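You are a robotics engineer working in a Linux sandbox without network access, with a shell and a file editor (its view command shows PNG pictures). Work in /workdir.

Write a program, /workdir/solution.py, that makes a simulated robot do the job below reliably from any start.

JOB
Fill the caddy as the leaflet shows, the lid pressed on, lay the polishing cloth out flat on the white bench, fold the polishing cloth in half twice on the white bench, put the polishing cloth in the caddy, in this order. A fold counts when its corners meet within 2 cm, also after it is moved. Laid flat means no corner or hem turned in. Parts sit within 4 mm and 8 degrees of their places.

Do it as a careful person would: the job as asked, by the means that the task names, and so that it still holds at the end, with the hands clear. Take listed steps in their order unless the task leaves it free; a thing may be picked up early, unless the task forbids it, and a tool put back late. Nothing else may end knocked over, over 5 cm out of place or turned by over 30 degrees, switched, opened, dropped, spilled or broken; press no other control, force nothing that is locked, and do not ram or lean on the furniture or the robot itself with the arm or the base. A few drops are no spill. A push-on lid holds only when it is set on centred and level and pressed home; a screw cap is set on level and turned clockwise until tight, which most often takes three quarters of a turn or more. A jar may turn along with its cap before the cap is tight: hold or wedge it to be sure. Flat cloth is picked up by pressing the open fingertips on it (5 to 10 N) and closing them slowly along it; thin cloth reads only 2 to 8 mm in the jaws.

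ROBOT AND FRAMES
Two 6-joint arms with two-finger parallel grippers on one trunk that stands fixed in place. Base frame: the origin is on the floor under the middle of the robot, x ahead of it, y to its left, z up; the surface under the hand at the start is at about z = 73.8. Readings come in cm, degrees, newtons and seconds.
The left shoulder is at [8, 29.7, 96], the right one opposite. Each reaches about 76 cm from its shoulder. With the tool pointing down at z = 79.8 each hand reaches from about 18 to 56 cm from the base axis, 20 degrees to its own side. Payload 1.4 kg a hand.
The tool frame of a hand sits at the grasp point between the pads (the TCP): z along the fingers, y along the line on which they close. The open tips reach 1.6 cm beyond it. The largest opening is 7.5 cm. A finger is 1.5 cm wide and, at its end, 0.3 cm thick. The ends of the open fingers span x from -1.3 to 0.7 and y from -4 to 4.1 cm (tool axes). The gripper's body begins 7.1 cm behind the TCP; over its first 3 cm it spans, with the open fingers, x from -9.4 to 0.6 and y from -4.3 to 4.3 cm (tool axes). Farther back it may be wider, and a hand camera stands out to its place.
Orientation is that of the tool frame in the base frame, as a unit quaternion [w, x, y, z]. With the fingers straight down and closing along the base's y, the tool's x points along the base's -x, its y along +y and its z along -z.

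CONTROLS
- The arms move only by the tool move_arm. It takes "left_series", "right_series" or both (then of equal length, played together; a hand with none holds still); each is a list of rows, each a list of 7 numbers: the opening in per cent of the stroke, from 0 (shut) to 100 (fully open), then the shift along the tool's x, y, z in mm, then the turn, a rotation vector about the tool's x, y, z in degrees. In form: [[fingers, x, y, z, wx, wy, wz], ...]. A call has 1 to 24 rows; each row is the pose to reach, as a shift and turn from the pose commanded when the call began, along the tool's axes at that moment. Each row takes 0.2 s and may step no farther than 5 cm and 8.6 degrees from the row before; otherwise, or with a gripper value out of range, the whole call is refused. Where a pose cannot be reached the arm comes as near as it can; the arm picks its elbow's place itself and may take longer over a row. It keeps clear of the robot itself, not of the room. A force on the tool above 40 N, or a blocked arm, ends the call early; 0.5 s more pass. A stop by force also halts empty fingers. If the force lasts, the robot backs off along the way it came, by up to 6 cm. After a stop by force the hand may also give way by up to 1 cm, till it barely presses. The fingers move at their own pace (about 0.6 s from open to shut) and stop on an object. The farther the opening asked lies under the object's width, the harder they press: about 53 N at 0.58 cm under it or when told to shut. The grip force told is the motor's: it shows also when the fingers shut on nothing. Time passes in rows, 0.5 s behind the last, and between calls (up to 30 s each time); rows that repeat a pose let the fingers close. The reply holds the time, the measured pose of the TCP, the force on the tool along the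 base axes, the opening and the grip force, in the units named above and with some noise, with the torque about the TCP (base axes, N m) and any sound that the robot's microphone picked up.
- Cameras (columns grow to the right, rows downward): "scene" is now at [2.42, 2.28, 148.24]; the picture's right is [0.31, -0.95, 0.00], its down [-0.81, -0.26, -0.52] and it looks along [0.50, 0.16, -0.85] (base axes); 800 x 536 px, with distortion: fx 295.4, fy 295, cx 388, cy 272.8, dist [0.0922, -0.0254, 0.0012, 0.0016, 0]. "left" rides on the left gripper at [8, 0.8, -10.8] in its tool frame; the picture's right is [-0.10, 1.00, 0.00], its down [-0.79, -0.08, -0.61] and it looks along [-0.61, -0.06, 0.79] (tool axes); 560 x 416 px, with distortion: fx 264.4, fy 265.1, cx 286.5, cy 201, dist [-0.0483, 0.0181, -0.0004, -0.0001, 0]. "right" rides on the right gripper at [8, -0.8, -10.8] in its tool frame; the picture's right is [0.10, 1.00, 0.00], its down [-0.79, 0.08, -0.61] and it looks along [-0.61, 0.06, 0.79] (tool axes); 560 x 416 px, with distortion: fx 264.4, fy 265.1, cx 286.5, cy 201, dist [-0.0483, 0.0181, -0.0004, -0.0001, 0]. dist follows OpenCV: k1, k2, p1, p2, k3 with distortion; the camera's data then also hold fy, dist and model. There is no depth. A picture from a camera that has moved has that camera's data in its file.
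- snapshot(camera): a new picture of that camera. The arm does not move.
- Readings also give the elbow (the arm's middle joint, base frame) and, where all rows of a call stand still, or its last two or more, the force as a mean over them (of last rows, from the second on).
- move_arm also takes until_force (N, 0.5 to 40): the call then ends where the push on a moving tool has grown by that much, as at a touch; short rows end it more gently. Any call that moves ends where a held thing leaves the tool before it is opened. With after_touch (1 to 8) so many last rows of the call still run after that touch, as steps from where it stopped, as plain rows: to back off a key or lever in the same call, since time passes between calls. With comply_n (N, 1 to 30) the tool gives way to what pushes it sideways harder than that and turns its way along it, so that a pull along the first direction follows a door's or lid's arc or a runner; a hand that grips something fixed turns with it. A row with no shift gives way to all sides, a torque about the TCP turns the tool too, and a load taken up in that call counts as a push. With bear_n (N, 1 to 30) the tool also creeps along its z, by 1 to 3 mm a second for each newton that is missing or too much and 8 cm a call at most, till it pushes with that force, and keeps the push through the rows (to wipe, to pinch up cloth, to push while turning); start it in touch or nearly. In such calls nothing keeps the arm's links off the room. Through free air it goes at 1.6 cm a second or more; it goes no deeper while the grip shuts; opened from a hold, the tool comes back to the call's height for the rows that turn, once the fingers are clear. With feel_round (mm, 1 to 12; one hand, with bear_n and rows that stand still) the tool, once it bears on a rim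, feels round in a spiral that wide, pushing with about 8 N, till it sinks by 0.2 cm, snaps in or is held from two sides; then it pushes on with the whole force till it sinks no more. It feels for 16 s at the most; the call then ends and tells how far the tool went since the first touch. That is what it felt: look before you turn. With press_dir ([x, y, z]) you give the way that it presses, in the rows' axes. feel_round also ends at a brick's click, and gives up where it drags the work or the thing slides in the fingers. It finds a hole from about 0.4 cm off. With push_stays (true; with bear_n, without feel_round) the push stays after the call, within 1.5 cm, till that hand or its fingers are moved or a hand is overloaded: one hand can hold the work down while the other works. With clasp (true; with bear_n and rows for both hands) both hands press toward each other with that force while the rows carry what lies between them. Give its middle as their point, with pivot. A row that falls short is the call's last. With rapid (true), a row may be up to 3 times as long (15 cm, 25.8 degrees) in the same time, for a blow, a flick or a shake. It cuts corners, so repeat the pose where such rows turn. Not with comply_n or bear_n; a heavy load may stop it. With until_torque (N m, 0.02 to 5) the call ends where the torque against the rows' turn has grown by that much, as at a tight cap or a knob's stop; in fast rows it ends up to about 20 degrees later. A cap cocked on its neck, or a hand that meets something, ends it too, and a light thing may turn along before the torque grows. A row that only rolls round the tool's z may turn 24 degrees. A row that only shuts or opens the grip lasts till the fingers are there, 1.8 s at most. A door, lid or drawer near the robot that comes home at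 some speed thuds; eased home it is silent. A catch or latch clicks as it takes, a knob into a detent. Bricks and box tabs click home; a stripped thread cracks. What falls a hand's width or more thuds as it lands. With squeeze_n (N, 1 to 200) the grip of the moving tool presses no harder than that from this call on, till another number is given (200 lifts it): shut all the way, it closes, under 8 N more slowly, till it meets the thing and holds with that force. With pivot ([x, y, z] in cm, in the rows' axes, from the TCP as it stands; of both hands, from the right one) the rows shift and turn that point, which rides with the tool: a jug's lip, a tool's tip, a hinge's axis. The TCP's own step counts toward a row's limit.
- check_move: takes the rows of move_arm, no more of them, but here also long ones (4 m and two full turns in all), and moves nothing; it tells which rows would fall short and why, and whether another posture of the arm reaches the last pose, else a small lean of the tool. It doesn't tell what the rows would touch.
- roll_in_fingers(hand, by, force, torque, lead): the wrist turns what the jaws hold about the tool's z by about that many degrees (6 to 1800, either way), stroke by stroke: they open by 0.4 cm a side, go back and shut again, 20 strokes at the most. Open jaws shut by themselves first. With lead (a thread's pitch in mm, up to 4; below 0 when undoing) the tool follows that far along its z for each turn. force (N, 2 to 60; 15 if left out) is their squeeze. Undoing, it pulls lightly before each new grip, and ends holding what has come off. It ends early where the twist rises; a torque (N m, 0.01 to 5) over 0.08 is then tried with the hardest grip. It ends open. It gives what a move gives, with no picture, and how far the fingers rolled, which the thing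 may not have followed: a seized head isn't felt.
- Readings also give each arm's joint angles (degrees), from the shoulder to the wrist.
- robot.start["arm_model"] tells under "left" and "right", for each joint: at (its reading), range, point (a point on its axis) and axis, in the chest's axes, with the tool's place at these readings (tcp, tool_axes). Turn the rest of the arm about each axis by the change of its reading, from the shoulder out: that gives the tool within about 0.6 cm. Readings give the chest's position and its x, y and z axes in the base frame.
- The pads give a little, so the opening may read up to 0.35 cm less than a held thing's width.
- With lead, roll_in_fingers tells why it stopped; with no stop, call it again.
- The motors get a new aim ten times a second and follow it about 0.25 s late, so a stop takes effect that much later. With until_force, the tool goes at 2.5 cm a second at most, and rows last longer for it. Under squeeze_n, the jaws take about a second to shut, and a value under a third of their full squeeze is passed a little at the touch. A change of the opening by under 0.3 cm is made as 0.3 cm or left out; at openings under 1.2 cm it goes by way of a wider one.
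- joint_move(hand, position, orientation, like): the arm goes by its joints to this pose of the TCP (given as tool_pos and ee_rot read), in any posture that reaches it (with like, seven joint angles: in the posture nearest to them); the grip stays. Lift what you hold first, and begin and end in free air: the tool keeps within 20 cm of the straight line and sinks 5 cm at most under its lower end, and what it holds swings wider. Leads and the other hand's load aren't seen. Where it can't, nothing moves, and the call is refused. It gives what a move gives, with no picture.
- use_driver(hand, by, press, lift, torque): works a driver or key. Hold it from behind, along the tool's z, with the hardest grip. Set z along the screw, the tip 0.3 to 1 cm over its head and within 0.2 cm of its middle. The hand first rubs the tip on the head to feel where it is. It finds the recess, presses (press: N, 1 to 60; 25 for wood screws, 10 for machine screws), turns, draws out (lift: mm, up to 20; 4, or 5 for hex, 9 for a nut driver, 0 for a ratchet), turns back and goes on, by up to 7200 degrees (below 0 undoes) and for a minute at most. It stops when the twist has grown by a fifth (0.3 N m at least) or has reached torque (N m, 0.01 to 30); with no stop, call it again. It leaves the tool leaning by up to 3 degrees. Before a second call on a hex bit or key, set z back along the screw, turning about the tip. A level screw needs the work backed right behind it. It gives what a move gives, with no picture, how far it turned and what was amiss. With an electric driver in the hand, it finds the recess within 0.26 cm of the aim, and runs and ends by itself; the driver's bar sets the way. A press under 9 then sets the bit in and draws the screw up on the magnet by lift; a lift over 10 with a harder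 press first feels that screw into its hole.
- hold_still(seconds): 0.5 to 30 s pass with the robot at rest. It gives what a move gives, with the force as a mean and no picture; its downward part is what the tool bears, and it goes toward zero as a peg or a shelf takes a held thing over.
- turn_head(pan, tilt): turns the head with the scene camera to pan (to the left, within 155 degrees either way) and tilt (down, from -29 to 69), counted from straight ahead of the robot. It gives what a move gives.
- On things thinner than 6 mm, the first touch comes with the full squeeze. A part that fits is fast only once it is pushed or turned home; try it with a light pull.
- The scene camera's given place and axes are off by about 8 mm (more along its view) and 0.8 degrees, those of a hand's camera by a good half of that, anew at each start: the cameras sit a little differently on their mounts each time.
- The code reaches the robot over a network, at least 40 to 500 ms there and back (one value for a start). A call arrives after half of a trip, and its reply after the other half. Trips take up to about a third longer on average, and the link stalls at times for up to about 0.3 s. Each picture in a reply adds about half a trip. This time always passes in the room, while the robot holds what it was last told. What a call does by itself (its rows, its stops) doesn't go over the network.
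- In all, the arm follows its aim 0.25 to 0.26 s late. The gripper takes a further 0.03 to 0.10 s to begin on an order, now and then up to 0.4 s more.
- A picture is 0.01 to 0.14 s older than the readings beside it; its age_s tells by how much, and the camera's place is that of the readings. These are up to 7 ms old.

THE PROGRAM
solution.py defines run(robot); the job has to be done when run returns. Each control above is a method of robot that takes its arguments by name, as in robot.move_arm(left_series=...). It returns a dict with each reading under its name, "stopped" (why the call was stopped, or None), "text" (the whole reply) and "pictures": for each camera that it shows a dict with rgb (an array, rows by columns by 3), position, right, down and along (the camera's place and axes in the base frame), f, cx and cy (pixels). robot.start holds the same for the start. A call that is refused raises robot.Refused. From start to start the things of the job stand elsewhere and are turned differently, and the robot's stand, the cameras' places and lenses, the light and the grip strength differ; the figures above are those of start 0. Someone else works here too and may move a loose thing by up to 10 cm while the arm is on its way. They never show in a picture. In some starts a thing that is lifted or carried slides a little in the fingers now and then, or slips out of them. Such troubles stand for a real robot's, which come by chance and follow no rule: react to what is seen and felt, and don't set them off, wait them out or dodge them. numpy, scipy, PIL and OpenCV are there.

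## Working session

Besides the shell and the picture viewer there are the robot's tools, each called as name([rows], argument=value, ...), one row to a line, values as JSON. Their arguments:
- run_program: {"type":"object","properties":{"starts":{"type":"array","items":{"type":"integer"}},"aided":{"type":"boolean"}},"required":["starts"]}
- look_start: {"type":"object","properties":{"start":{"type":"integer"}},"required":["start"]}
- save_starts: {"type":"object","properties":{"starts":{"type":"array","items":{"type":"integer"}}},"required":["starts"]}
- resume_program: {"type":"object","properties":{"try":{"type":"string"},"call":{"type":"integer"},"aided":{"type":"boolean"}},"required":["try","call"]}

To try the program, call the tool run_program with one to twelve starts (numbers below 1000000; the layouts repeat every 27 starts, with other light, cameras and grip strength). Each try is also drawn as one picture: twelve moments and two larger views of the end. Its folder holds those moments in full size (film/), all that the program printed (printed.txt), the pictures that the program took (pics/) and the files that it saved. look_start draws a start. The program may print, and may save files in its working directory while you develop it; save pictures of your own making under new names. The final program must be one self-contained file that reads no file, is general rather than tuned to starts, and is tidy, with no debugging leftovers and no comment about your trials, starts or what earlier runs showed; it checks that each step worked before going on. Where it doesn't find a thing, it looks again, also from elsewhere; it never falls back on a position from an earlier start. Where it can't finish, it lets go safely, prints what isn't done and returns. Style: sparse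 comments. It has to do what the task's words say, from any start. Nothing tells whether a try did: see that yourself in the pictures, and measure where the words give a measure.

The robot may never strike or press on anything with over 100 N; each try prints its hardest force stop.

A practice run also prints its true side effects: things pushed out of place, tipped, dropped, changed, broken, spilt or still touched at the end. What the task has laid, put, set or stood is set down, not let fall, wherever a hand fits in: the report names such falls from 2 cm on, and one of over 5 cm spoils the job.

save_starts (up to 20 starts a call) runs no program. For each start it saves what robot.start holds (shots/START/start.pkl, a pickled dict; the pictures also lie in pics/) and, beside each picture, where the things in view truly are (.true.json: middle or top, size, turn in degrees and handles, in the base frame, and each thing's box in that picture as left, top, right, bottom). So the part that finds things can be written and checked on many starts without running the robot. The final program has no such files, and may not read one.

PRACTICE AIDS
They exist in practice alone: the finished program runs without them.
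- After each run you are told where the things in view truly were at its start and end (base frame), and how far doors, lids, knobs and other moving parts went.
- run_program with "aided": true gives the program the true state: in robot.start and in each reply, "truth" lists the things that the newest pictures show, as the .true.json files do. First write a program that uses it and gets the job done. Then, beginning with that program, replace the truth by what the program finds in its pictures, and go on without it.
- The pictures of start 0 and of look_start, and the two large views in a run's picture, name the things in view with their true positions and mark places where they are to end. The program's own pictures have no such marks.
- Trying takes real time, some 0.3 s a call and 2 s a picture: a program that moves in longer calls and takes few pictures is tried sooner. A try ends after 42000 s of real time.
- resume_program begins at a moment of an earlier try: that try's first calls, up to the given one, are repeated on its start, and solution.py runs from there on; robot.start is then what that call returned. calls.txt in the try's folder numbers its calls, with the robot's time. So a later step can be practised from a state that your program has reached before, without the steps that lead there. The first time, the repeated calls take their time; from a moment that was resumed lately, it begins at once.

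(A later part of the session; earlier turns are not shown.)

```bash
cd /workdir/dev; cat parts.py
```

```text
# ---------------------------------------------------------------- filling the caddy

PAD = np.array([0.0, 0.0, 0.9])
TIPS_AT = {"tin": 2.85, "lid": 0.22, "brush": 8.3, "flask": 3.5, "cork": 2.95}
LID_SEAT = 3.5
TILTS = (-24, -12, 0, 12, 24, 34, 42, 49)
SURE = {"caddy": 0.7, "tin": 0.55, "lid": 0.62, "brush": 0.52, "flask": 0.52, "cork": 0.68, "stand": 0.68}


class Grasp:
    """The tool's pose in a part's axes, and the part's width there."""

    def __init__(self, name, azimuth, tilt):
        shape, R = SHAPES[name], tool_axes(azimuth, tilt)
        self.azimuth, self.tilt = azimuth, tilt
        self.T = pose(R, np.r_[-(R @ PAD)[:2], TIPS_AT[name] + tip_drop(R)])
        self.width = 2 * (np.abs(R[:2, 1]) @ shape.half[:2] if isinstance(shape, Box) else shape.radius)
        self.opening = min(self.width + 2.0, STROKE)


class Packer(Rig):
    def unfold(self, hand, goal):
        """Takes a folded arm's camera round its own shoulder, reaching out no farther than is needed."""
        for _ in range(8):
            q = self.q[hand]
            way = through(q, np.r_[goal[0], q[1:3], 5, 0, 0], goal - [0, 0, 0, 20, 0, 0])
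            if q[2] < 150 or not self.go(hand, thinned(hand, way, 0.4)):
                return
            self.go(hand, [self.q[hand] - [0, 0, 0, 4, 0, 0]])

    def find_room(self):
        """Draws the arms in, then finds the bench and the leaflet."""
        pan, tilt = self.state["head pan, tilt"]
        ways = {}
        for hand in HANDS:
            tucked = np.array([pan + 5 * SIDE[hand], -48, 100, 80, 0, 0])
            self.unfold(hand, tucked)
            T = self.tool(hand)
            rise = self.line(hand, shifted(T, UP * max(0, 96 - T[2, 3])), 3, ease=False)
            ways[hand] = [(q, self.grip[hand]) for q in thinned(hand, [*rise, *through(rise[-1], tucked)])]
        self.follow(ways)
        for hand in HANDS:
            self.sync(hand)
        for turn in (0, -12, 12, 0):
            if turn or "bench" in self.world.slot:
                self.read(self.robot.turn_head(pan=pan + turn, tilt=tilt))
            view = self.look()
            level = 74.0
            self.world.reset("bench", find_bench(view, level) + [level], [1.5, 1.5, 1.5, 1.0])
            if self.observe(view, "bench", 0.6) >= 0.6:
                break
        else:
            raise Trouble("the bench wasn't found")
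        self.balance(view)
        score, T = find_leaflet(view, self.bench)
        if score > 0.35:
            self.world.put("leaflet", T)
        self.survey()

    def calibrate(self, hand):
        """Learns where a hand truly is by looking at the things that the head has seen."""
        self.park([OTHER[hand]])
        things = [self.world.place(name)[:3, 3] for name in self.world.riders(None) if name != "leaflet"]
        middle, count = np.mean(things, 0), 0
        for aside, far in ((0, 32), (-14, 28), (10, 28), (0, 40), (-20, 40)):
            if self.peer(hand, middle + self.bench[:3, 1] * aside, far):
                view = self.look(hand)
                support = self.world.observe_all(view)
                dbg("calibrate", self, hand, support, self.world.joint_error(hand, self.q[hand]))
                if support >= 0.25:
                    count += 1
                    for name in ["bench"] + self.world.riders(None):
                        if name == "bench" or (name != "leaflet" and self.in_sight(view, name) > 0.5):
                            self.observe(view, name, 0.6)
            if count == 2:
                return

    def track(self, view, name):
        """Finds a thing on the bench afresh; forgets it if its place shows empty."""
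        world = self.world
        taken = [(other, world.place(other)) for other in world.riders(None)
                 if other == "caddy" != name or {name, other} == {"stand", "cork"}]
        score, T = find_thing(view, name, self.bench, taken)
        if name in PARTS and name != "lid" and score < 0.74:
            lying = find_thing(view, name, self.bench, taken, True)
            score, T = lying if lying[0] > score + 0.08 else (score, T)
        dbg("track", self, view, name, score, T)
        if score < SURE[name]:
            if name in PARTS and name in world.on and self.in_sight(view, name) > 0.7:
                world.forget(name)
            return False
        upright = T[2, 2] > 0.9
        spin = 0.0 if upright and isinstance(SHAPES[name], Lathe) else 4.0
        same = name in world.on and world.on[name] is None
        if same:
            d = untwist(inv(world.place(name)) @ T)
            period = {"cork": 180, "stand": 90}.get(name, 360)
            same = norm(d[:3]) < 1.5 and abs(wrap(norm(d[3:]), period)) < 12
        if same:
            world.loosen(name, [0.12, 0.12, 0, 0, 0, spin / 6])
        else:
            world.put(name, T if spin else pose(p=T[:3, 3]), [1.0, 1.0, 0, 0, 0, spin])
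        if self.observe(view, name) < 0.5 and same:
            world.put(name, T if spin else pose(p=T[:3, 3]), [1.0, 1.0, 0, 0, 0, spin])
            self.observe(view, name)
        return True

    def survey(self, wanted=("caddy",)):
        """Looks over the bench with the head; for what is missing, with the arms elsewhere and then from the hands."""
        def missing():
            return [name for name in wanted if name not in self.world.on]

        unseen = plane_grid(self.bench @ pose(p=[-13, 0, 0]), (20, 45), 5).reshape(-1, 3)
        for attempt in range(3):
            self.park(watch=unseen)
            view = self.look()
            self.scan(view, missing() if attempt else ("caddy",) + PARTS + ("stand",))
            if not attempt:
                self.heap = heap_points(view, self.bench, ~self.cover(view, "bench"))
            unseen = unseen[~view.shows(view.project(unseen))]
            if not missing() or not len(unseen):
                break
        for hand, aside in (("right", -22), ("left", 18), ("right", 0), ("left", 0), ("right", -36)):
            if missing():
                self.park([OTHER[hand]])
                if self.peer(hand, apply(self.bench, [-16, aside, 0])):
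                    view = self.look(hand)
                    self.world.observe_all(view)
                    self.scan(view, missing())
        if missing():
            raise Trouble(f"the {missing()[0]} wasn't found")

    def scan(self, view, names):
        for name in names:
            if self.world.on.get(name) is None:
                self.track(view, name)

    def peer(self, hand, point, far=30.0):
        """Points a hand's camera at a spot."""
        qs, cost = [], []
        ahead = heading(point - arm_root(hand))
        for tilt in (-30, -15, 0, 15):
            for turn in (-50, -25, 0, 25, 50):
                R = tool_axes(ahead + turn, tilt)
                q = self.solve(hand, pose(R, point - R @ apply(self.world.mount(hand), [0, -0.25 * far, far])))
                if q is not None:
                    qs.append(q)
                    cost.append(abs(tilt + 15) + 0.4 * abs(turn))
        cost = np.array(cost) + 1e3 * (self.room(hand, qs, STROKE) < 2) if qs else [1e3]
        return np.min(cost) < 1e3 and not self.travel(hand, qs[np.argmin(cost)], STROKE)

    # Planning

    def seat(self, name, turn=0.0):
        """Where a part belongs, turned about its axis."""
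        if name == "lid":
            return self.world.place("tin") @ pose(rot_z(turn), UP * LID_SEAT)
        return self.world.place("caddy") @ pose(rot_z(turn), [POCKET[name], POCKET_ROW, CADDY_FLOOR])

    def holds(self, name, T, tilts, taking):
        """How good each (hand, tilt, azimuth) is for taking or leaving the part at T."""
        shape, found = SHAPES[name], {}
        for hand in HANDS:
            trials = {}
            for tilt in tilts:
                for azimuth in range(0, 360, 90 if isinstance(shape, Box) else 10):
                    grasp = Grasp(name, azimuth, tilt)
                    tool = T @ grasp.T
                    if abs(tool[2, 1]) > 0.1 or tool[2, 2] > -0.4:
                        continue
                    qs = [self.solve(hand, shifted(tool, UP * z)) for z in (-0.5, 4.0)]
                    if qs[0] is not None and qs[1] is not None:
                        gap = round(grasp.opening if taking else grasp.width + 0.7, 1)
                        trials.setdefault(gap, []).append((tilt, azimuth, self.solve(hand, tool, False), qs[1]))
            for gap, entries in trials.items():
                skip = [name, OTHER[hand]] + ["tin"] * (name == "lid" and not taking)
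                low, high = (self.room(hand, [e[k] for e in entries], gap, skip=skip) for k in (2, 3))
                for (tilt, azimuth, q, above), room in zip(entries, np.minimum(low, high)):
                    slack = np.min([np.minimum(v - JOINT_MIN, JOINT_MAX - v) for v in (q, above)])
                    if room > 0.25:
                        found[hand, tilt, azimuth] = (-3 * max(0, 1.5 - room) ** 2 - 0.03 * max(0, 10 - slack) ** 2
                                                      - (tilt / 45) ** 2 - (q[4] / 90) ** 2 - (q[5] / 130) ** 2)
        return found

    def transfer(self, name, takes, leaves):
        """The best way to take and leave with one grasp: (score, hand, grasp, turn at the end)."""
        period = 180 if isinstance(SHAPES[name], Box) else 1
        ends = {}
        for (hand, tilt, azimuth), score in leaves.items():
            key = (hand, tilt, azimuth % period)
            ends[key] = max(ends.get(key, (-np.inf, 0)), (score, azimuth))
        best = (-np.inf,)
        for (hand, tilt, azimuth), score in takes.items():
            end, final = ends.get((hand, tilt, azimuth % period), (-np.inf, 0))
            if score + end > best[0]:
                best = (score + end, hand, Grasp(name, azimuth, tilt), final - azimuth)
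        return best

    def free_spots(self, name, count):
        spots = plane_grid(self.bench @ pose(p=[-15, -4, 0]), (13, 28), 2.0).reshape(-1, 3)
        free = np.minimum(*(self.distance(spots + UP * z, [name]) for z in (1, 4)))
        reach = np.max([np.abs(norm(spots[:, :2] - arm_root(hand)[:2]) - 38) for hand in HANDS], 0)
        chosen = []
        for k in np.argsort(0.2 * reach - free):
            if free[k] > SHAPES[name].radius + 1.5 and all(norm(spots[k] - other) > 9 for other in chosen):
                chosen.append(spots[k])
        return chosen[:count]

    def plan(self, name):
        """The next move of a part: (hand, grasp, turn, bench pose or None for its seat)."""
        T = self.world.place(name)
        tilts = TILTS if T[2, 2] > 0.9 else (-62, -54, -46, 54, 60, 66)
        takes = self.holds(name, T, tilts, True)
        leaves = self.holds(name, self.seat(name), TILTS, False)
        best = self.transfer(name, takes, leaves) + (None,)
        if best[0] < -5:
            for spot in self.free_spots(name, 7):
                for turn in range(0, 180, 30) if isinstance(SHAPES[name], Box) else [0]:
                    relay = pose(rot_z(turn), spot)
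                    first = self.transfer(name, takes, self.holds(name, relay, tilts, False))
                    if first[0] - 2 > best[0]:
                        score = first[0] - 2 + max(self.transfer(name, self.holds(name, relay, TILTS, True), leaves)[0], -40)
                        best = max(best, (score, *first[1:], relay), key=lambda option: option[0])
        dbg("plan", self, name, best, len(takes), len(leaves))
        if not np.isfinite(best[0]) or not leaves:
            raise Trouble(f"no hand can bring the {name} to its place")
        return best[1:]

    # Handling

    def sight(self, hand, name):
        """Looks at a loose part from close by. False if it isn't where it was thought to be."""
        view = self.look(hand)
        before = self.world.place(name)
        self.world.loosen(name, [0.15, 0.15, 0, 0, 0, 1.0 * (isinstance(SHAPES[name], Box) or before[2, 2] < 0.9)])
        for other in self.world.riders(None):
            if other in ("leaflet", name) or self.in_sight(view, other) < 0.6:
                continue
            if norm(self.world.place(other)[:3, 3] - before[:3, 3]) < 14 + SHAPES[other].radius:
                if self.observe(view, other) < 0.35:
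                    self.track(view, other)
        if self.observe(view, name) < 0.5 and not self.track(view, name):
            return False
        d = untwist(inv(before) @ self.world.place(name))
        return norm(d[:3]) < 2.5 and norm(d[3:]) < 15

    def pick(self, hand, name, grasp):
        world = self.world

        def goal(over):
            T = world.place(name) @ grasp.T
            T = shifted(T, UP * max(0, world.level + 0.2 + tip_drop(T) - T[2, 3]))
            top = apply(world.place(name), SHAPES[name].corners)[:, 2].max()
            return T if over is None else shifted(T, UP * (top + over + tip_drop(T) - T[2, 3]))

        self.park([OTHER[hand]])
        if self.travel(hand, goal(3.5), grasp.opening) or not self.sight(hand, name):
            raise Slip(f"the {name} wasn't where it had been seen")
        for _ in range(3):
            if self.glide(hand, goal(1.0)) or not self.sight(hand, name):
                raise Slip(f"the {name} has moved")
            if norm((self.tool(hand) - goal(1.0))[:2, 3]) < 0.45:
                break
        if self.room(hand, [self.solve(hand, goal(None), False)], grasp.opening, skip=[name])[0] < 0:
            raise Slip(f"something stands in the way of the {name}")
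        why = self.glide(hand, goal(None), 0.8, free=False)
        for _ in range(2):
            if not why and norm((self.tool(hand) - goal(None))[:3, 3] * [1, 1, 2 if name == "lid" else 1]) > 0.25:
                why = self.glide(hand, goal(None), 0.5, free=False)
        dbg("at", self, hand, "grasp", goal(None))
        if not why:
            self.jaws(hand, 0.0, 3, squeeze_n=200)
        if why or abs(self.gap(hand) - grasp.width + 0.25) > 0.7:
            self.jaws(hand, grasp.opening)
            self.glide(hand, shifted(self.tool(hand), UP * 6))
            raise Slip(f"the {name} wasn't gripped")
        tool = self.tool(hand)
        T = world.place(name)
        middle = apply(inv(tool) @ T, UP * grasp.T[2, 3])
        boxy = isinstance(SHAPES[name], Box)
        self.doubt[hand][1:4, 0, 0] += 0.15
        world.put(name, shifted(T, -tool[:3, 1] * middle[1]), [0.25, 0.2, 0.15, 1.5, 1.5, 4.0 if boxy else 1.5], hand)
        self.glide(hand, shifted(tool, UP * 1.6), 0.8)
        self.see_held(self.look(hand), name)

    def see_held(self, view, name):
        hand, world = view.hand, self.world
        if self.gap(hand) > 1.0:
            for doubt, need in (([0.04, 0.02, 0.04, 0.2, 0.5, 0.2], 0.52), ([0.5, 0.1, 0.5, 1.5, 8, 1.5], 0.45)):
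                world.loosen(name, doubt)
                if self.observe(view, name, need) >= need:
                    return
        raise Slip(f"the {name} has slipped")

    def see_seat(self, view, name):
        world = self.world
        for doubt in ([0.02, 0.02, 0, 0, 0, 0.1], [0.7, 0.7, 0, 0, 0, 3]):
            world.loosen("caddy", doubt)
            if self.observe(view, "caddy", 0.5) >= 0.5:
                if name == "lid":
                    self.observe(view, "tin", 0.6)
                return True
        return False

    def tool_for(self, hand, name, T):
        """The tool's pose that brings the held part to T; a round part keeps the jaws' own turn."""
        held = inv(self.tool(hand)) @ self.world.place(name)
        return T @ inv(held)

    def align(self, hand, name, turn, height):
        """Holds the part over its seat, by eye."""
        for attempt in range(7):
            why = self.glide(hand, self.tool_for(hand, name, shifted(self.seat(name, turn), UP * height)), 0.7)
            view = self.look(hand)
            self.see_held(view, name)
            if why or not self.see_seat(view, name):
                return False
            miss = untwist(inv(shifted(self.seat(name, turn), UP * height)) @ self.world.place(name))
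            dbg("align", self, name, miss)
            if norm(miss[:3]) > 2.5:
                return False
            if norm(miss[:2]) < 0.07 + 0.012 * attempt and abs(miss[2]) < 0.3 and norm(miss[3:]) < 1.5:
                break
        return True

    def bring(self, hand, name, turn, height):
        """Carries the part to just over its seat, also if the caddy has been moved meanwhile."""
        for _ in range(3):
            over = self.tool_for(hand, name, shifted(self.seat(name, turn), UP * (height + 1.8)))
            if norm((self.world.tool(hand, self.solve(hand, over, False)) - over)[:3, 3]) > 1:
                break
            self.travel(hand, over)
            view = self.look(hand)
            self.see_held(view, name)
            if self.see_seat(view, name) and self.align(hand, name, turn, height):
                return
            self.glide(hand, shifted(self.tool(hand), UP * 4))
            if not any(self.track(self.look(camera), "caddy") for camera in (None, hand)):
                break
        raise Slip(f"the place for the {name} wasn't reached")

    def lower(self, hand, name, T):
        """Lowers the held part toward T. Gives how far above it has stayed."""
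        self.glide(hand, self.tool_for(hand, name, T), 0.4, free=False)
        return self.world.place(name)[2, 3] - T[2, 3]

    def enter(self, hand, name, turn):
        """Lowers the part's foot into its pocket. Where it stands on the rim instead, that tells its true height."""
        def sunk(x):
            return CADDY_TOP - (inv(self.world.place("caddy", x)) @ self.world.place(name, x))[2:3, 3]

        for depth in (0.7, 1.0):
            self.lower(hand, name, shifted(self.seat(name, turn), UP * (POCKET_DEPTH - depth)))
            view = self.look(hand)
            self.see_held(view, name)
            self.see_seat(view, name)
            dbg("align", self, name + " in", untwist(inv(self.seat(name, turn)) @ self.world.place(name)))
            if sunk(self.world.x)[0] > 0.55:
                return True
        self.world.learn(sunk, self.world.keys_of(view) + ["bench", name], [0.15])
        return False

    def insert(self, hand, name, turn):
        for _ in range(6):
            self.bring(hand, name, turn, POCKET_DEPTH + 0.35)
            for push, enough in ((0.15, 0.2), (0.6, 0.3), (1.2, 0.5)) if self.enter(hand, name, turn) else ():
                if self.lower(hand, name, shifted(self.seat(name, turn), -UP * push)) - push < enough:
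                    self.release(hand, name, self.seat(name, turn), "caddy")
                    return True
            rise = self.seat(name)[2, 3] + POCKET_DEPTH + 1 - self.world.place(name)[2, 3]
            self.glide(hand, shifted(self.tool(hand), UP * rise))
        raise Slip(f"the {name} didn't go into its pocket")

    def press(self, hand, forces):
        """Pushes straight down, harder and harder, till something snaps home."""
        q = self.q[hand]
        for force in forces:
            order = self.pushing(hand, q, -UP * force)
            why = self.play({hand: [(between, self.grip[hand]) for between in np.linspace(self.order[hand], order, 4)[1:]]})
            dbg("say", self, hand, f"press {force}")
            if why or self.snapped() or norm((fk(hand, q) - fk(hand, self.q[hand]))[:2, 3]) > 0.8:
                break
        q = self.q[hand]
        self.play({hand: [(self.pushing(hand, q, -UP * share * force), self.grip[hand]) for share in (0.6, 0.25, 0)]})
        self.way[hand] = np.zeros(6)
        return self.snapped()

    def snapped(self):
        return any("snap" in sound or "click" in sound for sound in self.heard)

    def cap(self, hand, turn):
        """Sets the lid on the tin and presses it home, if need be with the shut fingertips."""
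        self.bring(hand, "lid", turn, SHAPES["tin"].height - LID_SEAT + 0.3)
        self.heard = []
        self.lower(hand, "lid", shifted(self.seat("lid", turn), UP * 0.2))
        home = self.press(hand, (4, 10, 16, 22, 28))
        self.release(hand, "lid", self.seat("lid", turn), "caddy")
        if not home:
            R = self.tool(hand)[:3, :3]
            tips = FINGER_OUTLINE[2:] * [1, 0, 1] @ R.T
            over = pose(R, apply(self.seat("lid"), UP * SHAPES["lid"].height) - tips[np.argmin(tips[:, 2])])
            self.jaws(hand, 0.0)
            self.glide(hand, shifted(over, UP * 1.5))
            self.glide(hand, over, 0.5, free=False)
            home = self.press(hand, (8, 16, 24, 32))
            self.glide(hand, shifted(over, UP * 3.5))
            self.jaws(hand, STROKE)
        return home

    def release(self, hand, name, T, on=None):
        boxy = isinstance(SHAPES[name], Box)
        self.jaws(hand, min(self.gap(hand) + 1.0, STROKE), 3)
        self.world.put(name, T, [0.1, 0.1, 0.05, 0.5, 0.5, 2.0 * boxy] if on else [0.4, 0.4, 0, 0, 0, 3.0 * boxy], on)
        self.doubt[hand][1:4, 0, 0] += 0.15
        tool = self.tool(hand)
        top = apply(T, SHAPES[name].corners)[:, 2].max()
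        self.glide(hand, shifted(tool, UP * (top + 2.5 + tip_drop(tool) - tool[2, 3])), 1.0)

    def set_down(self, hand, name, T):
        self.travel(hand, self.tool_for(hand, name, shifted(T, UP * 2.0)))
        self.see_held(self.look(hand), name)
        self.lower(hand, name, shifted(T, UP * 0.7))
        for push in np.arange(0.1, 1.6, 0.35):
            if self.lower(hand, name, shifted(T, -UP * push)) > 0.3:
                break
        self.release(hand, name, T)

    def seated(self, hand, name):
        """Whether the part is seen to sit in its place."""
        for camera in (hand, None):
            view = self.look(camera)
            self.see_seat(view, None)
            self.world.loosen(name, [0.1, 0.1, 0.25, 2, 2, 0])
            if self.observe(view, name, 0.45) >= 0.45:
                miss = inv(self.seat(name)) @ self.world.place(name)
                dbg("align", self, name + " seated", untwist(miss))
                return norm(miss[:3, 3]) < 0.4 and miss[2, 2] > np.cos(np.radians(8))
            self.park()
        self.world.forget(name)
        return False

    def unload(self, hand):
        """After a mishap: puts down what the hand may still hold."""
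        for name in self.world.riders(hand):
            if self.gap(hand) > 1.0:
                tool, here = self.tool(hand), self.world.place(name)
                drop = here[2, 3] - apply(here, SHAPES[name].corners)[:, 2].min()
                spots = sorted(self.free_spots(name, 12), key=lambda spot: norm(spot - here[:3, 3]))
                for spot in spots:
                    turn = rot_z(heading(spot - arm_root(hand)) - heading(tool[:3, 3] - arm_root(hand)))
                    T = pose(turn @ here[:3, :3], spot + UP * drop)
                    q = self.solve(hand, self.tool_for(hand, name, T))
                    if q is not None and self.room(hand, [q], self.gap(hand) + 1)[0] > 0.3:
                        self.travel(hand, self.tool_for(hand, name, shifted(T, UP * 3)))
                        for push in np.arange(-2.0, 1.6, 0.5):
                            if self.lower(hand, name, shifted(T, -UP * push)) > 0.4:
                                break
                        break
                self.release(hand, name, self.world.place(name))
            self.world.forget(name)

    def fit(self, name):
        """Brings one part to its place and sees that it sits there."""
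        for _ in range(9):
            if name not in self.world.on:
                self.survey(("caddy", name))
            hand, grasp, turn, relay = self.plan(name)
            try:
                self.pick(hand, name, grasp)
                if relay is not None:
                    self.set_down(hand, name, relay @ pose(rot_z(turn)))
                    continue
                home = self.cap(hand, turn) if name == "lid" else self.insert(hand, name, turn)
                if self.seated(hand, name) and home:
                    return
            except Slip as slip:
                dbg("slip", self, slip)
                self.unload(hand)
                self.survey(("caddy", name))
        raise Trouble(f"the {name} isn't in its place")
```

```bash
cd /workdir/dev; sed -n '/# Folding/,$p' cloth_old.py | head -190
```

```text
    # Folding

    def take_layers(self, hand, way, corner, grip):
        """Lifts a hem of the folded cloth and sees that no layer stays behind."""
        self.make_way(hand, way)
        start = self.take_hem(hand, way[0], corner, grip)
        corner = Corner(corner.point + start[:3] - way[0, :3], corner.along, corner.inward)
        self.carry({hand: [way[1] + start - way[0]]}, 1.5, free=True)
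        dbg("down", self, {hand: corner})
        stayed = self.close_look(hand, corner.point).share(np.array([corner.at(a, b) for a in range(9) for b in (0.5, 1.5, 2.5)]))
        dbg("stayed", self, stayed)
        if stayed[1] > 0.2 or not self.has_cloth(hand):
            self.carry({hand: [moved(start, UP * 1.5)]}, 1.5)
            self.let_go([hand], -corner.inward)
            raise Slip("a layer of the cloth stayed behind")

    def close_fold(self, ways, mates):
        """Lays the held hem on the corners that it is to meet, as the hands see them."""
        self.carry({hand: way[1:-3] for hand, way in ways.items()}, 1.5, free=True)
        for stage in (slice(-3, -2), slice(-2, None)):
            for hand, way in ways.items():
                outline = self.close_look(hand, mates[hand].point)
                found = outline.corner(mates[hand])
                dbg("corner", self, outline, mates[hand], found)
                if found:
                    way[:], mates[hand] = [gone_along(stance, mates[hand], found) for stance in way], found
            if len(ways) == 2:
                between = ways["left"][:, :3] - ways["right"][:, :3]
                for hand in HANDS:
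                    ways[hand][stage, :3] += SIDE[hand] * (unit(between) * self.span() - between)[stage] / 2
            self.carry({hand: way[stage] for hand, way in ways.items()}, 1.2, free=True)
        self.carry({hand: way[-1:] for hand, way in ways.items()}, free=True)
        dbg("down", self, mates)
        self.let_go(list(ways), -mates[hand].inward)
        dbg("down", self, None)

    def first_fold(self, outline):
        """Lifts the cloth by a hem, trails half of it out and comes back. Gives the side on which the hems meet."""
        def ending(corner, azimuth):
            return self.onto(corner, SINGLE, azimuth, ((19, 8, 0),) + ARC)

        holds = [dict(zip(HANDS, sorted(ends, key=lambda end: -end.point @ self.site[:3, 1]))) for ends in outline.hems()]
        cost, ways, corners = min(((*self.hem_ways(hold, outline.points.mean(0)), hold) for hold in holds), key=lambda plan: plan[0])
        if np.isinf(cost):
            raise Blocked("the cloth lies badly for folding")
        dbg("lay", self, cost, ways)
        for hand in HANDS:
            self.take_hem(hand, ways[hand][0], corners[hand])
        self.carry({hand: way[1:3] for hand, way in ways.items()})
        self.stretch()
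        if not all(map(self.has_cloth, HANDS)):
            raise Slip("the cloth has slipped")
        ways, mates = self.plan_trail([inward_turn(corners)], range(-9, 12, 3), (8, self.span() / 2 + SINGLE.aside - 0.4), SINGLE, ending)
        self.settle(ways)
        self.close_fold(ways, mates)
        return -mates["left"].inward

    def second_fold(self, outline, side):
        """Turns one end of the doubled cloth over onto the other. Gives the side on which they meet."""
        ends, best = [end.turned() for end in outline.hem(side)], (np.inf,)
        for hand, (corner, mate) in itertools.product(HANDS, (ends, ends[::-1])):
            start = self.hem_stance(corner, DOUBLE)
            way = [start, moved(start, corner.inward * 8 + UP * 8)] + self.onto(mate, DOUBLE, start[3], ARC)
            cost, ways = self.choose({hand: way}, 16, flip=0.5)
            cost += (max(0, norm((mate.point - arm_root("right")) * LEVEL) - 50) / 8) ** 2
            best = min(best, (cost, ways, hand, corner, mate), key=lambda plan: plan[0])
        if np.isinf(best[0]):
            raise Blocked("the cloth lies badly for folding")
        dbg("lay", self, *best[:2])
        _, ways, hand, corner, mate = best
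        self.take_layers(hand, ways[hand], corner, DOUBLE)
        self.close_fold(ways, {hand: mate})
        return corner.inward

    def stow(self, outline, sides):
        """Carries the folded cloth by its loose hems and trails it over the rim into the tray."""
        def path(corner, sense):
            caddy, start = self.world.place("caddy"), self.hem_stance(corner, FOURFOLD)
            turn = wrap(heading(caddy[:3, 0] * sense) - heading(corner.inward))
            along, inward = np.array([corner.along, corner.inward]) @ rot_z(turn).T
            place = Corner(apply(caddy, TRAY_MIDDLE) - (along + inward) * CLOTH_SIDE / 4, along, inward)
            lift = [moved(start, corner.inward * ahead + UP * z) for ahead, z in ((0, 0), (6, 7), (8, 22))]
            return lift + self.onto(place, FOURFOLD, start[3] + turn, OVER_RIM)

        best = (np.inf,)
        for hand, corner, sense in itertools.product(HANDS, outline.hem(-sides[1]), (1, -1)):
            cost, ways = self.choose({hand: path(corner, sense)}, 16, flip=5)
            best = min(best, (cost, ways, hand, corner, sense), key=lambda plan: plan[0])
        if np.isinf(best[0]):
            raise Blocked("the folded cloth can't be brought to the caddy")
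        dbg("lay", self, *best[:2])
        _, ways, hand, corner, sense = best
        way = ways[hand]
        self.take_layers(hand, way, corner, FOURFOLD)
        self.carry({hand: way[2:4]}, 1.5, free=True)
        view = self.look(hand)
        if not self.see_seat(view, None) and not self.track(view, "caddy"):
            self.track(self.look(), "caddy")
        dbg("down", self, {hand: corner})
        way[:, :3] = np.array(path(corner, sense))[:, :3]
        self.carry({hand: way[3:]}, 1.2, free=True)
        dbg("down", self, None)
        self.let_go([hand], unit((way[-1] - way[-2])[:3] * LEVEL))
        dbg("down", self, None)

    def put_down(self):
        """After a mishap: lowers what the hands hold of the cloth onto the bench."""
        hands = [hand for hand in HANDS if self.has_cloth(hand)]
        if hands:
            self.carry({hand: [np.r_[self.grounded(self.stance[hand]) + UP * 1.5, self.stance[hand][3:]]] for hand in hands})
            self.let_go(hands, np.zeros(3))

    def pack_cloth(self):
        """Takes the cloth on, step by step, from whatever state it is seen in."""
        sides, lays, area, astray, dice = self.sides, 0, 0.0, False, np.random.default_rng(0)
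        for _ in range(40):
            outline = self.see_cloth()
            dbg("cloth", self, outline, sides)
            while sides and outline.flaw(sides) > 1:
                sides.pop()
            self.site = self.find_site()
            try:
                if astray or (not sides and outline.flaw(sides) > 1 + 0.03 * lays):
                    sides[:], lays, astray = [], lays + 1, False
                    self.stale, area = (self.stale + 1) * (abs(outline.area - area) < 40), outline.area
                    self.spread(outline, lambda: dice.normal(0, 0.03 + 0.06 * self.stale))
                elif len(sides) < 2:
                    sides.append(self.second_fold(outline, sides[0]) if sides else self.first_fold(outline))
                else:
                    return self.stow(outline, sides)
            except Slip as slip:
                dbg("slip", self, slip)
                astray = isinstance(slip, Blocked)
                self.put_down()
        raise Trouble("the cloth isn't folded")
```

```bash
cd /workdir/dev; cat rig.py; cat debug.py | head -150
```

```text
# ---------------------------------------------------------------- looking and moving

class Rig(Arms):
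    """The arms and cameras in the room; poses here are true ones, as far as the pictures tell."""

    def __init__(self, robot):
        super().__init__(robot)
        views = {hand: View(robot.snapshot(camera=hand)["pictures"][hand]) for hand in HANDS}
        self.world = World({hand: inv(fk(hand, self.q[hand])) @ views[hand].told for hand in HANDS})
        self.world.q = self.q
        self.white = {}
        self.heap = np.zeros((0, 3))
        self.fingers_seen = {}
        for hand, view in views.items():
            view.hand, view.q = hand, self.q[hand]
            self.fingers_seen[hand] = self.gap(hand) > 7 and self.world.observe_fingers(view, self.gap(hand)) > 0.7

    @property
    def bench(self):
        return self.world.place("bench")

    def tool(self, hand):
        return self.world.tool(hand, self.q[hand])

    def solve(self, hand, T, strict=True):
        q = ik(hand, T, strict)
        if q is None:
            return None
        q = q - self.world.joint_error(hand, q)
        if strict and ((q < JOINT_MIN) | (q > JOINT_MAX)).any():
            return None
        return np.clip(q, JOINT_MIN, JOINT_MAX)

    def look(self, hand=None):
        camera = hand or "scene"
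        view = View(self.robot.snapshot(camera=camera)["pictures"][camera])
        view.hand = hand
        if hand:
            view.q = self.q[hand]
            self.world.arm_moved(hand, view.q)
            if not self.fingers_seen[hand] and self.gap(hand) > 4 and not self.world.riders(hand):
                self.fingers_seen[hand] = self.world.observe_fingers(view, self.gap(hand)) > 0.7
        view.T = self.world.camera(view)
        back = inv(view.T)
        hidden = view.hull(apply(back, SHELF.corners + SHELF_AT), 3) & (hand is None)
        for other in HANDS:
            for points in gripper_parts(self.gap(other)):
                hidden |= view.hull(apply(back @ self.tool(other), points), 4)
            q = self.q[other] + self.world.joint_error(other, self.q[other])
            for a, b, radius in limbs(other, q) if other != hand else []:
                hidden |= view.hull(apply(back, np.vstack([a + BALL * (radius + 0.7), b + BALL * (radius + 0.7)])), 3)
        view.clear = ~hidden
        if "bench" in self.world.slot:
            self.balance(view)
        dbg("look", self, view)
        return view

    def balance(self, view):
        white, weight = bench_white(view, self.bench, ~self.cover(view, "bench"))
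        total, sum_ = self.white.get(view.hand, (1e-3, 1e-3 * np.percentile(view.smooth, 70, axis=(0, 1))))
        self.white[view.hand] = total, sum_ = total + weight, sum_ + weight * white
        view.white = sum_ / total

    def cover(self, view, name):
        """The pixels in which other things stand before this one."""
        def far(thing):
            return norm(self.world.place(thing)[:2, 3] - view.T[:2, 3])

        mask = np.zeros_like(view.clear)
        for other, on in self.world.on.items():
            if other in (name, "leaflet", self.world.on.get(name)) or self.world.on.get(name) in HANDS:
                continue
            if name in ("bench", "caddy") or on in HANDS or far(other) < far(name) - 1:
                mask |= view.hull(apply(inv(view.T) @ self.world.place(other), SHAPES[other].corners), 2)
        return mask

    def observe(self, view, name, need=0.5, commit=True):
        clear = view.clear
        edge_maps(view)
        view.clear = clear & ~self.cover(view, name)
        support = self.world.observe(view, name, need, commit)
        dbg("observe", self, view, name, support)
        view.clear = clear
        return support

    def in_sight(self, view, name):
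        px = view.project(apply(self.world.place(name), np.vstack([P for _, P, _ in SHAPES[name].skin()])))
        return (view.shows(px) * (sample(np.float32(self.cover(view, name)), px) < 0.5)).mean()

    def distance(self, points, skip=(), low=0.0):
        """From points to the walls and to whatever stands on the bench."""
        local = apply(inv(self.bench), points)
        room = np.minimum(BENCH_HALF[0] - local[..., 0], BENCH_HALF[1] - local[..., 1]) - 1.5
        beside = local[..., 1] + BENCH_HALF[1]
        room = np.minimum(room, np.maximum(beside + 1, local[..., 2] - 4))
        room = np.minimum(room, np.maximum(beside + 12, local[..., 2] - 19))
        for name in self.world.on:
            if name in skip or self.world.on[name] in HANDS:
                continue
            local = apply(inv(self.world.place(name)), points)
            if name == "leaflet":
                top = LEAFLET_FACE[2]
                before = local @ unit([-top[2], 0, top[0]])
                room = np.minimum(room, np.max([before, np.abs(local[..., 1]) - top[1], local[..., 2] - top[2]], 0) - 1)
            else:
                if name == "caddy":
                    in_tray = TRAY_HALF - np.abs(local - TRAY_MIDDLE)[..., :2].max(-1)
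                    local[..., 2] += low + np.clip(in_tray, 0, CADDY_TOP - CADDY_FLOOR)
                near = (local[..., 2] ** 2 < 400) & (norm(local[..., :2]) < SHAPES[name].radius + 8)
                room[near] = np.minimum(room[near], SHAPES[name].distance(local[near]))
        if len(self.heap) and "cloth" not in skip:
            room = np.minimum(room, spatial.cKDTree(self.heap).query(points, distance_upper_bound=11)[0] - 2.5)
        return np.minimum(room, 8)

    def rooms(self, hand, qs, gap, load=None, skip=()):
        """Free space round the arm and its load, for each set of joint readings: to things, the trunk and the other arm."""
        qs = [q + self.world.joint_error(hand, q) for q in qs]
        local = np.vstack(gripper_parts(gap))
        grounded = local[:, 2] > -2
        if load is not None:
            local, grounded = np.vstack([local, load]), np.r_[grounded, np.ones(len(load), bool)]
        balls = [limb_balls(hand, q) for q in qs]
        points = np.array([np.vstack([b, apply(fk(hand, q), local)]) for q, (b, _) in zip(qs, balls)])
        radii = np.r_[balls[0][1], np.zeros(len(local))]
        low = 1.3 * np.r_[0 * balls[0][1], grounded]
        things = (np.minimum(self.distance(points, skip, low), points[..., 2] - self.world.level + low) - radii).min(1)
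        outer, size = points[:, 15:], radii[15:] + np.where(radii[15:] == CAMERA_SIZE, 4.0, 1.5)
        own = np.minimum(SHELF.distance(outer - SHELF_AT), norm(outer - arm_root(hand) + UP * 2) - 6) - size
        own = np.minimum(own.min(1), (norm(points[..., :2] - [-2, 0]) - radii).min(1) - 6)
        other, between = OTHER[hand], np.full(len(qs), 8.0)
        if other not in skip:
            centres, sizes = limb_balls(other, self.q[other])
            jaws = apply(fk(other, self.q[other]), np.vstack(gripper_parts(self.gap(other)))[::3])
            balls = np.c_[np.vstack([centres, jaws]), np.r_[sizes, np.ones(len(jaws))]]
            between = [apart(np.c_[P, radii], balls) - 3.5 for P in points]
        return np.c_[things, own, between]

    def room(self, *arguments, **options):
        return self.rooms(*arguments, **options).min(1)

    def load(self, hand):
        for name in self.world.riders(hand):
            return apply(inv(self.tool(hand)) @ self.world.place(name), SHAPES[name].corners)
        return None

    def line(self, hand, goal, step=2.0, start=None, ease=True):
        """Joint readings along a straight way."""
        start = self.tool(hand) if start is None else start
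        d = untwist(inv(start) @ goal)
        length = max(norm(d[:3]) / step, norm(d[3:]) / (2.2 * step), 0.01)
        t = np.linspace(0, 1, int(np.ceil(length)) + 1)[1:]
        if ease:
            t = np.r_[t[:-1], 1 - 0.25 * t[0], 1]
        return [self.solve(hand, blend(start, goal, k), False) for k in t]

    def go(self, hand, qs, grip=None, **options):
        grip = self.grip[hand] if grip is None else grip
        return self.follow({hand: [(q, grip) for q in qs]}, **options)

    def glide(self, hand, goal, step=1.5, grip=None, **options):
        return self.go(hand, self.line(hand, goal, step), grip, **options)

    def jaws(self, hand, grip, rows=2, **options):
        return self.play({hand: [(self.order[hand], grip)] * rows}, **options)

    def detours(self, hand, ends):
        """Ways by the joints between two sets of readings, from the lowest to the most roundabout."""
        for out in (0, 9):
            for height, draw_in in ((0, 0), (8, 0), (12, 0), (16, 0), (20, 0), (25, 0), (25, 0.3), (34, 0.3)):
                sides = []
                for q in ends:
                    T = self.world.tool(hand, q)
                    up = shifted(T, UP * max(0, self.world.level + height - T[2, 3]) + [out * (T[0, 3] < 32), 0, 0])
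                    sides.append([q] + self.line(hand, up, 1.5, T, False))
                middle = through(sides[0][-1], sides[1][-1])
                middle += np.outer(np.sin(np.linspace(0, np.pi, len(middle))), [0, -110, 60, 0, 0, 0]) * draw_in
                yield np.vstack([sides[0], middle, sides[1][::-1]])
        dice = np.random.default_rng(0)
        for _ in range(80 * (not self.world.riders(hand))):
            yield through(ends[0], *(0.8 * a + 0.2 * b + dice.normal(0, 18, 6) for a, b in (ends, ends[::-1])), ends[1])

    def route(self, hand, goal, gap, load=None, skip=()):
        """The first way to the goal that has room to spare, else the one with most room."""
        ends = [self.q[hand], goal]
        tight = self.rooms(hand, ends, gap, load, skip)
        best = (-np.inf, None)
        for way in self.detours(hand, ends):
            way = np.clip(way, JOINT_MIN, JOINT_MAX)
            tips = np.array([fk(hand, q)[:3, 3] for q in way])
            allowed = np.min([tight[k] + 0.15 * norm(tips - tips[-k])[:, None] - 0.3 for k in (0, 1)], 0)
            spare = (self.rooms(hand, way, gap, load, skip) - np.minimum(allowed, 1.8)).min()
            if spare > best[0]:
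                best = (spare, way)
            if spare > 0:
                break
        dbg("route", self, hand, len(best[1]), best[0], tight.min(1))
        if best[0] < -1.6:
            raise Blocked(f"the {hand} arm has no free way")
        return thinned(hand, best[1], 0.82 if self.synced[hand] and best[0] > 0 else 0.4)

    def travel(self, hand, goal, grip=None, load=None, skip=()):
        """Takes a hand to a pose, or to joint readings, round whatever is in its way."""
        goal = goal if goal.ndim == 1 else self.solve(hand, goal, False)
        load = self.load(hand) if load is None else load
        for _ in range(4):
            why = self.go(hand, self.route(hand, goal, max(self.gap(hand), grip or 0), load, skip), grip)
            if not why and not self.synced[hand] and self.room(hand, [self.q[hand]], self.gap(hand), load)[0] > 1.5:
                self.sync(hand)
            if not why or not why.startswith("short"):
                return why
            # Held off by the robot's own body: lifting the wrist frees the camera.
            self.go(hand, [np.clip(self.q[hand] - [0, 0, 0, 24, 0, 0], JOINT_MIN - 2, JOINT_MAX)])
        return why

    def hides(self, hand, q, watch):
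        """The share of the watched points that the arm hides from the head."""
        eye = np.array([2.0, 0.0, 148.0])
        centres, radii = limb_balls(hand, q)
        centres = np.vstack([centres, apply(fk(hand, q), [[-3, 0, -6], [0, 0, -1]])]) - eye
        aside = norm(np.cross(unit(watch - eye)[:, None], centres)) - np.r_[radii, 7, 5]
        return (aside.min(1) < 2.5).mean()

    def park(self, hands=HANDS, watch=None, passing=()):
        """Draws arms back to where they hide least of the watched points, and let the other arm pass."""
        if watch is None:
            watch = plane_grid(self.bench @ pose(p=[-13, 0, 0]), (20, 45), 5).reshape(-1, 3)
        for hand in hands:
            qs = [np.array([heading(self.bench[:3, 0]) + SIDE[hand] * turn, *bend, 0, 0])
                  for turn in (-60, -25, -10, 5, 25, 50, 80) for bend in ((-48, 100, 80), (-45, 130, 50), (15, 85, 55))]
            qs = [q for q in qs if abs(q[0]) < JOINT_MAX[0]]
            room = self.room(hand, qs, STROKE, skip=[OTHER[hand]])
            cost = [20 * self.hides(hand, q, watch) + max(0, 5 - free) + 0.004 * np.abs(q - self.q[hand]).max()
                    + 0.5 * (q[1] > 0) for q, free in zip(qs, room)]
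            for other in passing:
                cost += np.maximum([9 - apart(arm_balls(hand, q), arm_balls(OTHER[hand], other)) for q in qs], 0)
            for k in np.argsort(cost)[:3]:
                with contextlib.suppress(Blocked):
                    if np.abs(qs[k] - self.q[hand]).max() < 5 or not self.travel(hand, qs[k]):
                        break


def through(*stops):
    return np.vstack([np.linspace(a, b, int(np.abs(b - a).max() / 2) + 2) for a, b in zip(stops, stops[1:])])


def thinned(hand, way, pace=0.82):
    """As few of the joint readings as make rows of a good length, with a soft end."""
    kept = [way[0]]
    for q, following in zip(way[1:], way[2:]):
        if row_share(hand, kept[-1], following) > pace:
            kept.append(q)
    return kept[1:] + [0.25 * kept[-1] + 0.75 * way[-1], way[-1]]


import time as _time, pickle as _pickle, os as _os, traceback as _tb
np.set_printoptions(precision=2, suppress=True, linewidth=200)
_N = {'tin':'beeswax tin','lid':'tin lid','brush':'round wax brush','flask':'small oil flask','cork':'cork block','stand':'brush stand','caddy':'caddy','cloth':'polishing cloth'}
class _D:
    log = None; calls = 0; truth = {}; clock = 0; replies = []; last = {}; notes = []; mates = {}
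class Spy:
    def __init__(self, robot):
        self.r = robot; self.start = robot.start; self.Refused = robot.Refused; self.note(robot.start, 'start', {})
    def note(self, r, name, k):
        t = r.get('truth')
        for x in ((t['things'] if isinstance(t, dict) else t) if t else []):
            _D.truth[x['name'] + ('_top' if 'top' in x else '')] = x
        _D.clock = r.get('clock', _D.clock); _D.last = r
        slim = {a: b for a, b in r.items() if a not in ('pictures', 'text')}
        slim['pictures'] = {c: {a: b for a, b in p.items() if a != 'rgb'} for c, p in r.get('pictures', {}).items()}
        _D.replies.append((name, k, slim))
        odd = {a: b for a, b in slim.items() if b and not a.startswith(('left_', 'right_', 'chest', 'head', 'clock', 'truth', 'pictures', 'arm_model')) and 'joints allow' not in a and 'stops so far' not in a}
        if odd and _D.calls > getattr(_D, 'quiet', 0): _D.quiet = _D.calls + 6 * ('stopped' not in odd); say('  !', str(odd).replace(' hand out of reach, approached as far as the arm can', '')[:110])
    def __getattr__(self, name):
        def f(**k):
            if _time.time() - _D.t0 > globals().get('LIMIT', 3000): raise KeyError('time')
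            r = getattr(self.r, name)(**k); _D.calls += 1; self.note(r, name, k); return r
        return f
def say(*a):
    if _D.log is None: _D.log = open('log.txt', 'w')
    print('%d %.0fs' % (_D.calls, _D.clock), *[('%.2f' % x if isinstance(x, float) else x) for x in a], file=_D.log, flush=True)
def _err(rig, name):
    t = _D.truth.get(_N.get(name))
    if t is None or name not in rig.world.on: return ''
    return 'err %s' % (apply(rig.world.place(name), UP * SHAPES[name].height / 2) - t['centre'])
def dbg(kind, rig, *a):
    if kind == 'follow':
        paths, why = a
        say('    follow', *['%s n%d %s' % (h[0], len(p), rig.q[h] - p[-1][0]) for h, p in paths.items()], why or '')
    elif kind == 'look':
        a[0].n = _D.calls; _D.view = a[0]
        _D.replies[-1][2]['view'] = dict(T=a[0].T, white=getattr(a[0], 'white', None), q=dict(rig.q), bench=rig.bench if 'bench' in rig.world.slot else None, tools={h: rig.tool(h) for h in HANDS}, gaps={h: rig.gap(h) for h in HANDS}, clear=np.packbits(a[0].clear), things={n: rig.world.place(n) for n in rig.world.on})
    elif kind == 'observe':
        view, name, support = a
        say('   obs', view.hand, name, float(support), _err(rig, name))
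        if support < 0.62:
            im = view.rgb.copy(); im[~view.clear] //= 2
            for p in np.round(edge_pixels(view, SHAPES[name], inv(view.T) @ rig.world.place(name))[1]).astype(int): im[p[1]:p[1] + 2, p[0]:p[0] + 2] = (255, 0, 255)
            cv2.imwrite('o%03d_%s.jpg' % (view.n, name), im[:, :, ::-1])
    elif kind == 'track': say('  track', a[0].hand, a[1], float(a[2]), a[3] is not None and a[3][:3, 3], a[3] is not None and a[3][2, 2] < .9 and 'LYING')
    elif kind == 'route': say('   route', a[0], a[1], float(a[2]), a[3])
    elif kind == 'plan':
        b = a[1]; say('PLAN', a[0], float(b[0]), *((b[1], b[2].tilt, b[2].azimuth, b[3], b[4] is not None and b[4][:3, 3]) if len(b) > 2 else a[2:]))
    elif kind == 'at': say('  at', a[1], (rig.tool(a[0]) - a[2])[:3, 3], rig.state[a[0] + '_wrist_force'])
    elif kind == 'align': say('  align', *a)
    elif kind == 'say': say('  ', a[1], rig.tool(a[0])[:3, 3], rig.gap(a[0]), rig.state[a[0] + '_wrist_force'])
    elif kind == 'slip': say('SLIP', a[0]); _D.notes.append('%d:%s' % (_D.calls, a[0]))
    elif kind == 'stage':
        say('STAGE', *a); _D.notes.append('%s@%d' % (a[0], _D.calls))
        _pickle.dump({k: v.__dict__ if k == 'world' else v for k, v in rig.__dict__.items() if k not in ('robot', 'state')}, open('state_%s.pkl' % a[0], 'wb'))
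    elif kind == 'image': cv2.imwrite('c%03d_%s.jpg' % (_D.calls, a[0]), a[1][:, :, ::-1])
    elif 'dbg_' + kind in globals(): globals()['dbg_' + kind](rig, *a)
    else: say(kind, *a)
_run = run
def run(robot):
    t = _D.t0 = _time.time()
    try:
        _run(Spy(robot))
    except Exception:
        say(_tb.format_exc()); print(_tb.format_exc().splitlines()[-1])
    print(' '.join(_D.notes)[-400:], 'real %.0fs' % (_time.time() - t))
    _pickle.dump(_D.replies, open('replies.pkl', 'wb'))
```

```bash
cd /workdir/dev; cat lib.py sh.py lg tl c6.py e11.py mkstate.py build.py; ls ../runs/070_start77 | head -20
```

```text
import sys,time,os; sys.path.insert(0,'/workdir/dev')
from util import *
from truth import things
MODS=[m for m in ('kin','view','shapes','body','world','find','rig','parts','outline','hands','cloth','job') if os.path.exists(f'/workdir/dev/{m}.py')]
def dbg(*a,**k): pass
for m in MODS: exec(compile(open(f'/workdir/dev/{m}.py').read(),f'/workdir/dev/{m}.py','exec'))
NAMES={'tin':'beeswax tin','lid':'tin lid','brush':'round wax brush','flask':'small oil flask','cork':'cork block','stand':'brush stand','caddy':'caddy'}
def joints(st,h):
    a=st[h+'_joint angles'];s=SIDE[h]
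    return np.array([-s*a[0],a[1],a[3],a[4],s*(a[5]-90),-s*a[6]])
def mask_robot(v,st):
    B=inv(v.T);m=v.hull(apply(B,SHELF.corners+SHELF_AT),3)
    for h in HANDS:
        q=joints(st,h)
        for a,b,r in limbs(h,q): m|=v.hull(apply(B,np.vstack([a+BALL*(r+.7),b+BALL*(r+.7)])),3)
        for P in gripper_parts(7.5): m|=v.hull(apply(B@fk(h,q),P),5)
    v.clear=~m
def draw(v,shape,T,im,c=(255,0,255)):
    _,px,_=edge_pixels(v,shape,T)
    for p in np.round(px).astype(int): im[p[1],p[0]]=c
def run_dir(n,s): return f'/workdir/runs/{int(n):03d}_start{s}'
_R={}
def replies(d):
    if d not in _R: _R[d]=pickle.load(open(d+'/replies.pkl','rb'))
    return _R[d]
def looks(d): return [k for k,r in enumerate(replies(d)) if r[0]=='snapshot']
def get_view(d,n):
    name,k,r=replies(d)[n];cam=k['camera'];p=dict(r['pictures'][cam])
    F=[f for f in sorted(glob.glob(d+'/pics/*.png'),key=lambda f:int(os.path.basename(f).split('_')[0])) if not os.path.basename(f).startswith('000')]
    L=looks(d);p['rgb']=cv2.imread(F[L.index(n)-len(L)])[:,:,::-1].copy()
    v=View(p);v.hand=None if cam=='scene' else cam;i=v.info=r.get('view');v.n=n
    if i:
        v.T=i['T'];v.white=i['white'];v.clear=np.unpackbits(i['clear'])[:v.height*v.width].reshape(v.height,v.width)>0
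    t=r.get('truth');v.truth={x['name']+('_top' if 'top' in x else ''):x for x in ((t['things'] if isinstance(t,dict) else t) if t else [])}
    return v
from lib import *
# sh.py cols scale run:start:call,call ...
ims=[]
for a in sys.argv[3:]:
    n,s,c=a.split(':');d=run_dir(n,s)
    for k in c.split(','):
        if '-' in k and k[0].isdigit():
            lo,hi=map(int,k.split('-'));ks=[x for x in looks(d) if lo<=x<=hi]
        elif k.isdigit(): ks=[int(k)]
        else:
            ims+=[label(cv2.imread(f)[:,:,::-1],os.path.basename(f)[:-4]) for f in sorted(glob.glob(f'{d}/{k}*.jpg'))];continue
        for x in ks:
            im=get_view(d,x).rgb
            if im.shape[1]==800: im=im[20:436,120:680]
            ims.append(label(im,f'{s}:{x}'))
montage(ims,int(sys.argv[1]),scale=float(sys.argv[2]))
#!/bin/bash
# lg run start from to [exclude]
d=$(ls -d /workdir/runs/$(printf %03d $1)_start$2* | head -1)
awk -v a=$3 -v b=$4 '$1+0>=a&&$1+0<=b' $d/log.txt | grep -v "${5:-zzzz}" | cut -c1-${6:-130} | tr -s ' '
#!/bin/bash
cd /workdir/dev; ./lg $1 ${2:-42} 0 990 'follow\|route\| obs \|touch\| inf \|^ \| hold \|stretch\|corner\|STAGE' 170 | cut -d' ' -f1,3- | sed 's/\[ /[/g; s/ \]/]/g' | head -60

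def run(robot):
    rig = restore(Folder, robot); rig.sides = []; rig.stale = 0; rig.creased = np.zeros(3)
    rig.lay_flat(rig.see_cloth(), False)
MAXN = 7; DOWN = 1

def run(robot):
    rig = restore(Folder, robot); B = rig.bench
    o = rig.see_cloth(); s1, = rig.sides; rig.site = rig.find_site()
    s2 = rig.second_fold(o, s1)
    o = rig.see_cloth(); dbg('cloth', rig, o, [s1, s2]); rig.sides = [s1, s2]; dbg('stage', rig, 'twice')
DOWN = 1
import sys,pickle,base64,zlib,glob,numpy as np
# mkstate run:start:stage ...  -> dev/state.py
S=[]
for a in sys.argv[1:]:
    n,s,st=a.split(':');d=glob.glob(f'/workdir/runs/{int(n):03d}_start{s}*')[0]
    S.append(pickle.load(open(f'{d}/state_{st}.pkl','rb')))
open('/workdir/dev/state.py','w').write('''

import pickle, base64, zlib
_STATES = %r
def restore(cls, robot):
    rig = cls.__new__(cls); Arms.__init__(rig, robot); q = dict(rig.q)
    s = min(pickle.loads(zlib.decompress(base64.b64decode(_STATES))), key=lambda s: sum(norm(s['q'][h] - q[h]) for h in HANDS))
    w = World.__new__(World); w.__dict__.update(s.pop('world')); rig.__dict__.update(s); rig.world = w; rig.q = w.q = q
    rig.__dict__.setdefault('stance', {}); rig.__dict__.setdefault('released', [])
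    if sum(norm(s['q'][h] - q[h]) for h in HANDS) > 0.3:
        for h in HANDS: rig.synced[h] = False; rig.grip[h] = rig.gap(h); rig.sync(h)
    return rig
''' % base64.b64encode(zlib.compress(pickle.dumps(S))))
import sys,re,os
mods=['kin','view','shapes','body','world','find','rig','parts']+[m for m in ('outline','hands','cloth') if os.path.exists(f'/workdir/dev/{m}.py')]
final=sys.argv[1]=='final'
src=''.join(open(f'/workdir/dev/{m}.py').read() for m in mods+(['job'] if final else sys.argv[1:]+['cdbg','debug']))
if final: src=re.sub(r'(?m)^ *dbg\(.*\n','',src)
compile(src,'solution.py','exec')
open('/workdir/solution.py','w').write(src);print(src.count('\n'),'lines')
c181_top.jpg
c227_top.jpg
c259_top.jpg
c295_top.jpg
c306_top.jpg
c338_top.jpg
c366_top.jpg
calls.txt
film
film.png
k229.jpg
k240.jpg
k262.jpg
k272.jpg
k297.jpg
k299.jpg
k302.jpg
k304.jpg
k309.jpg
k311.jpg
```

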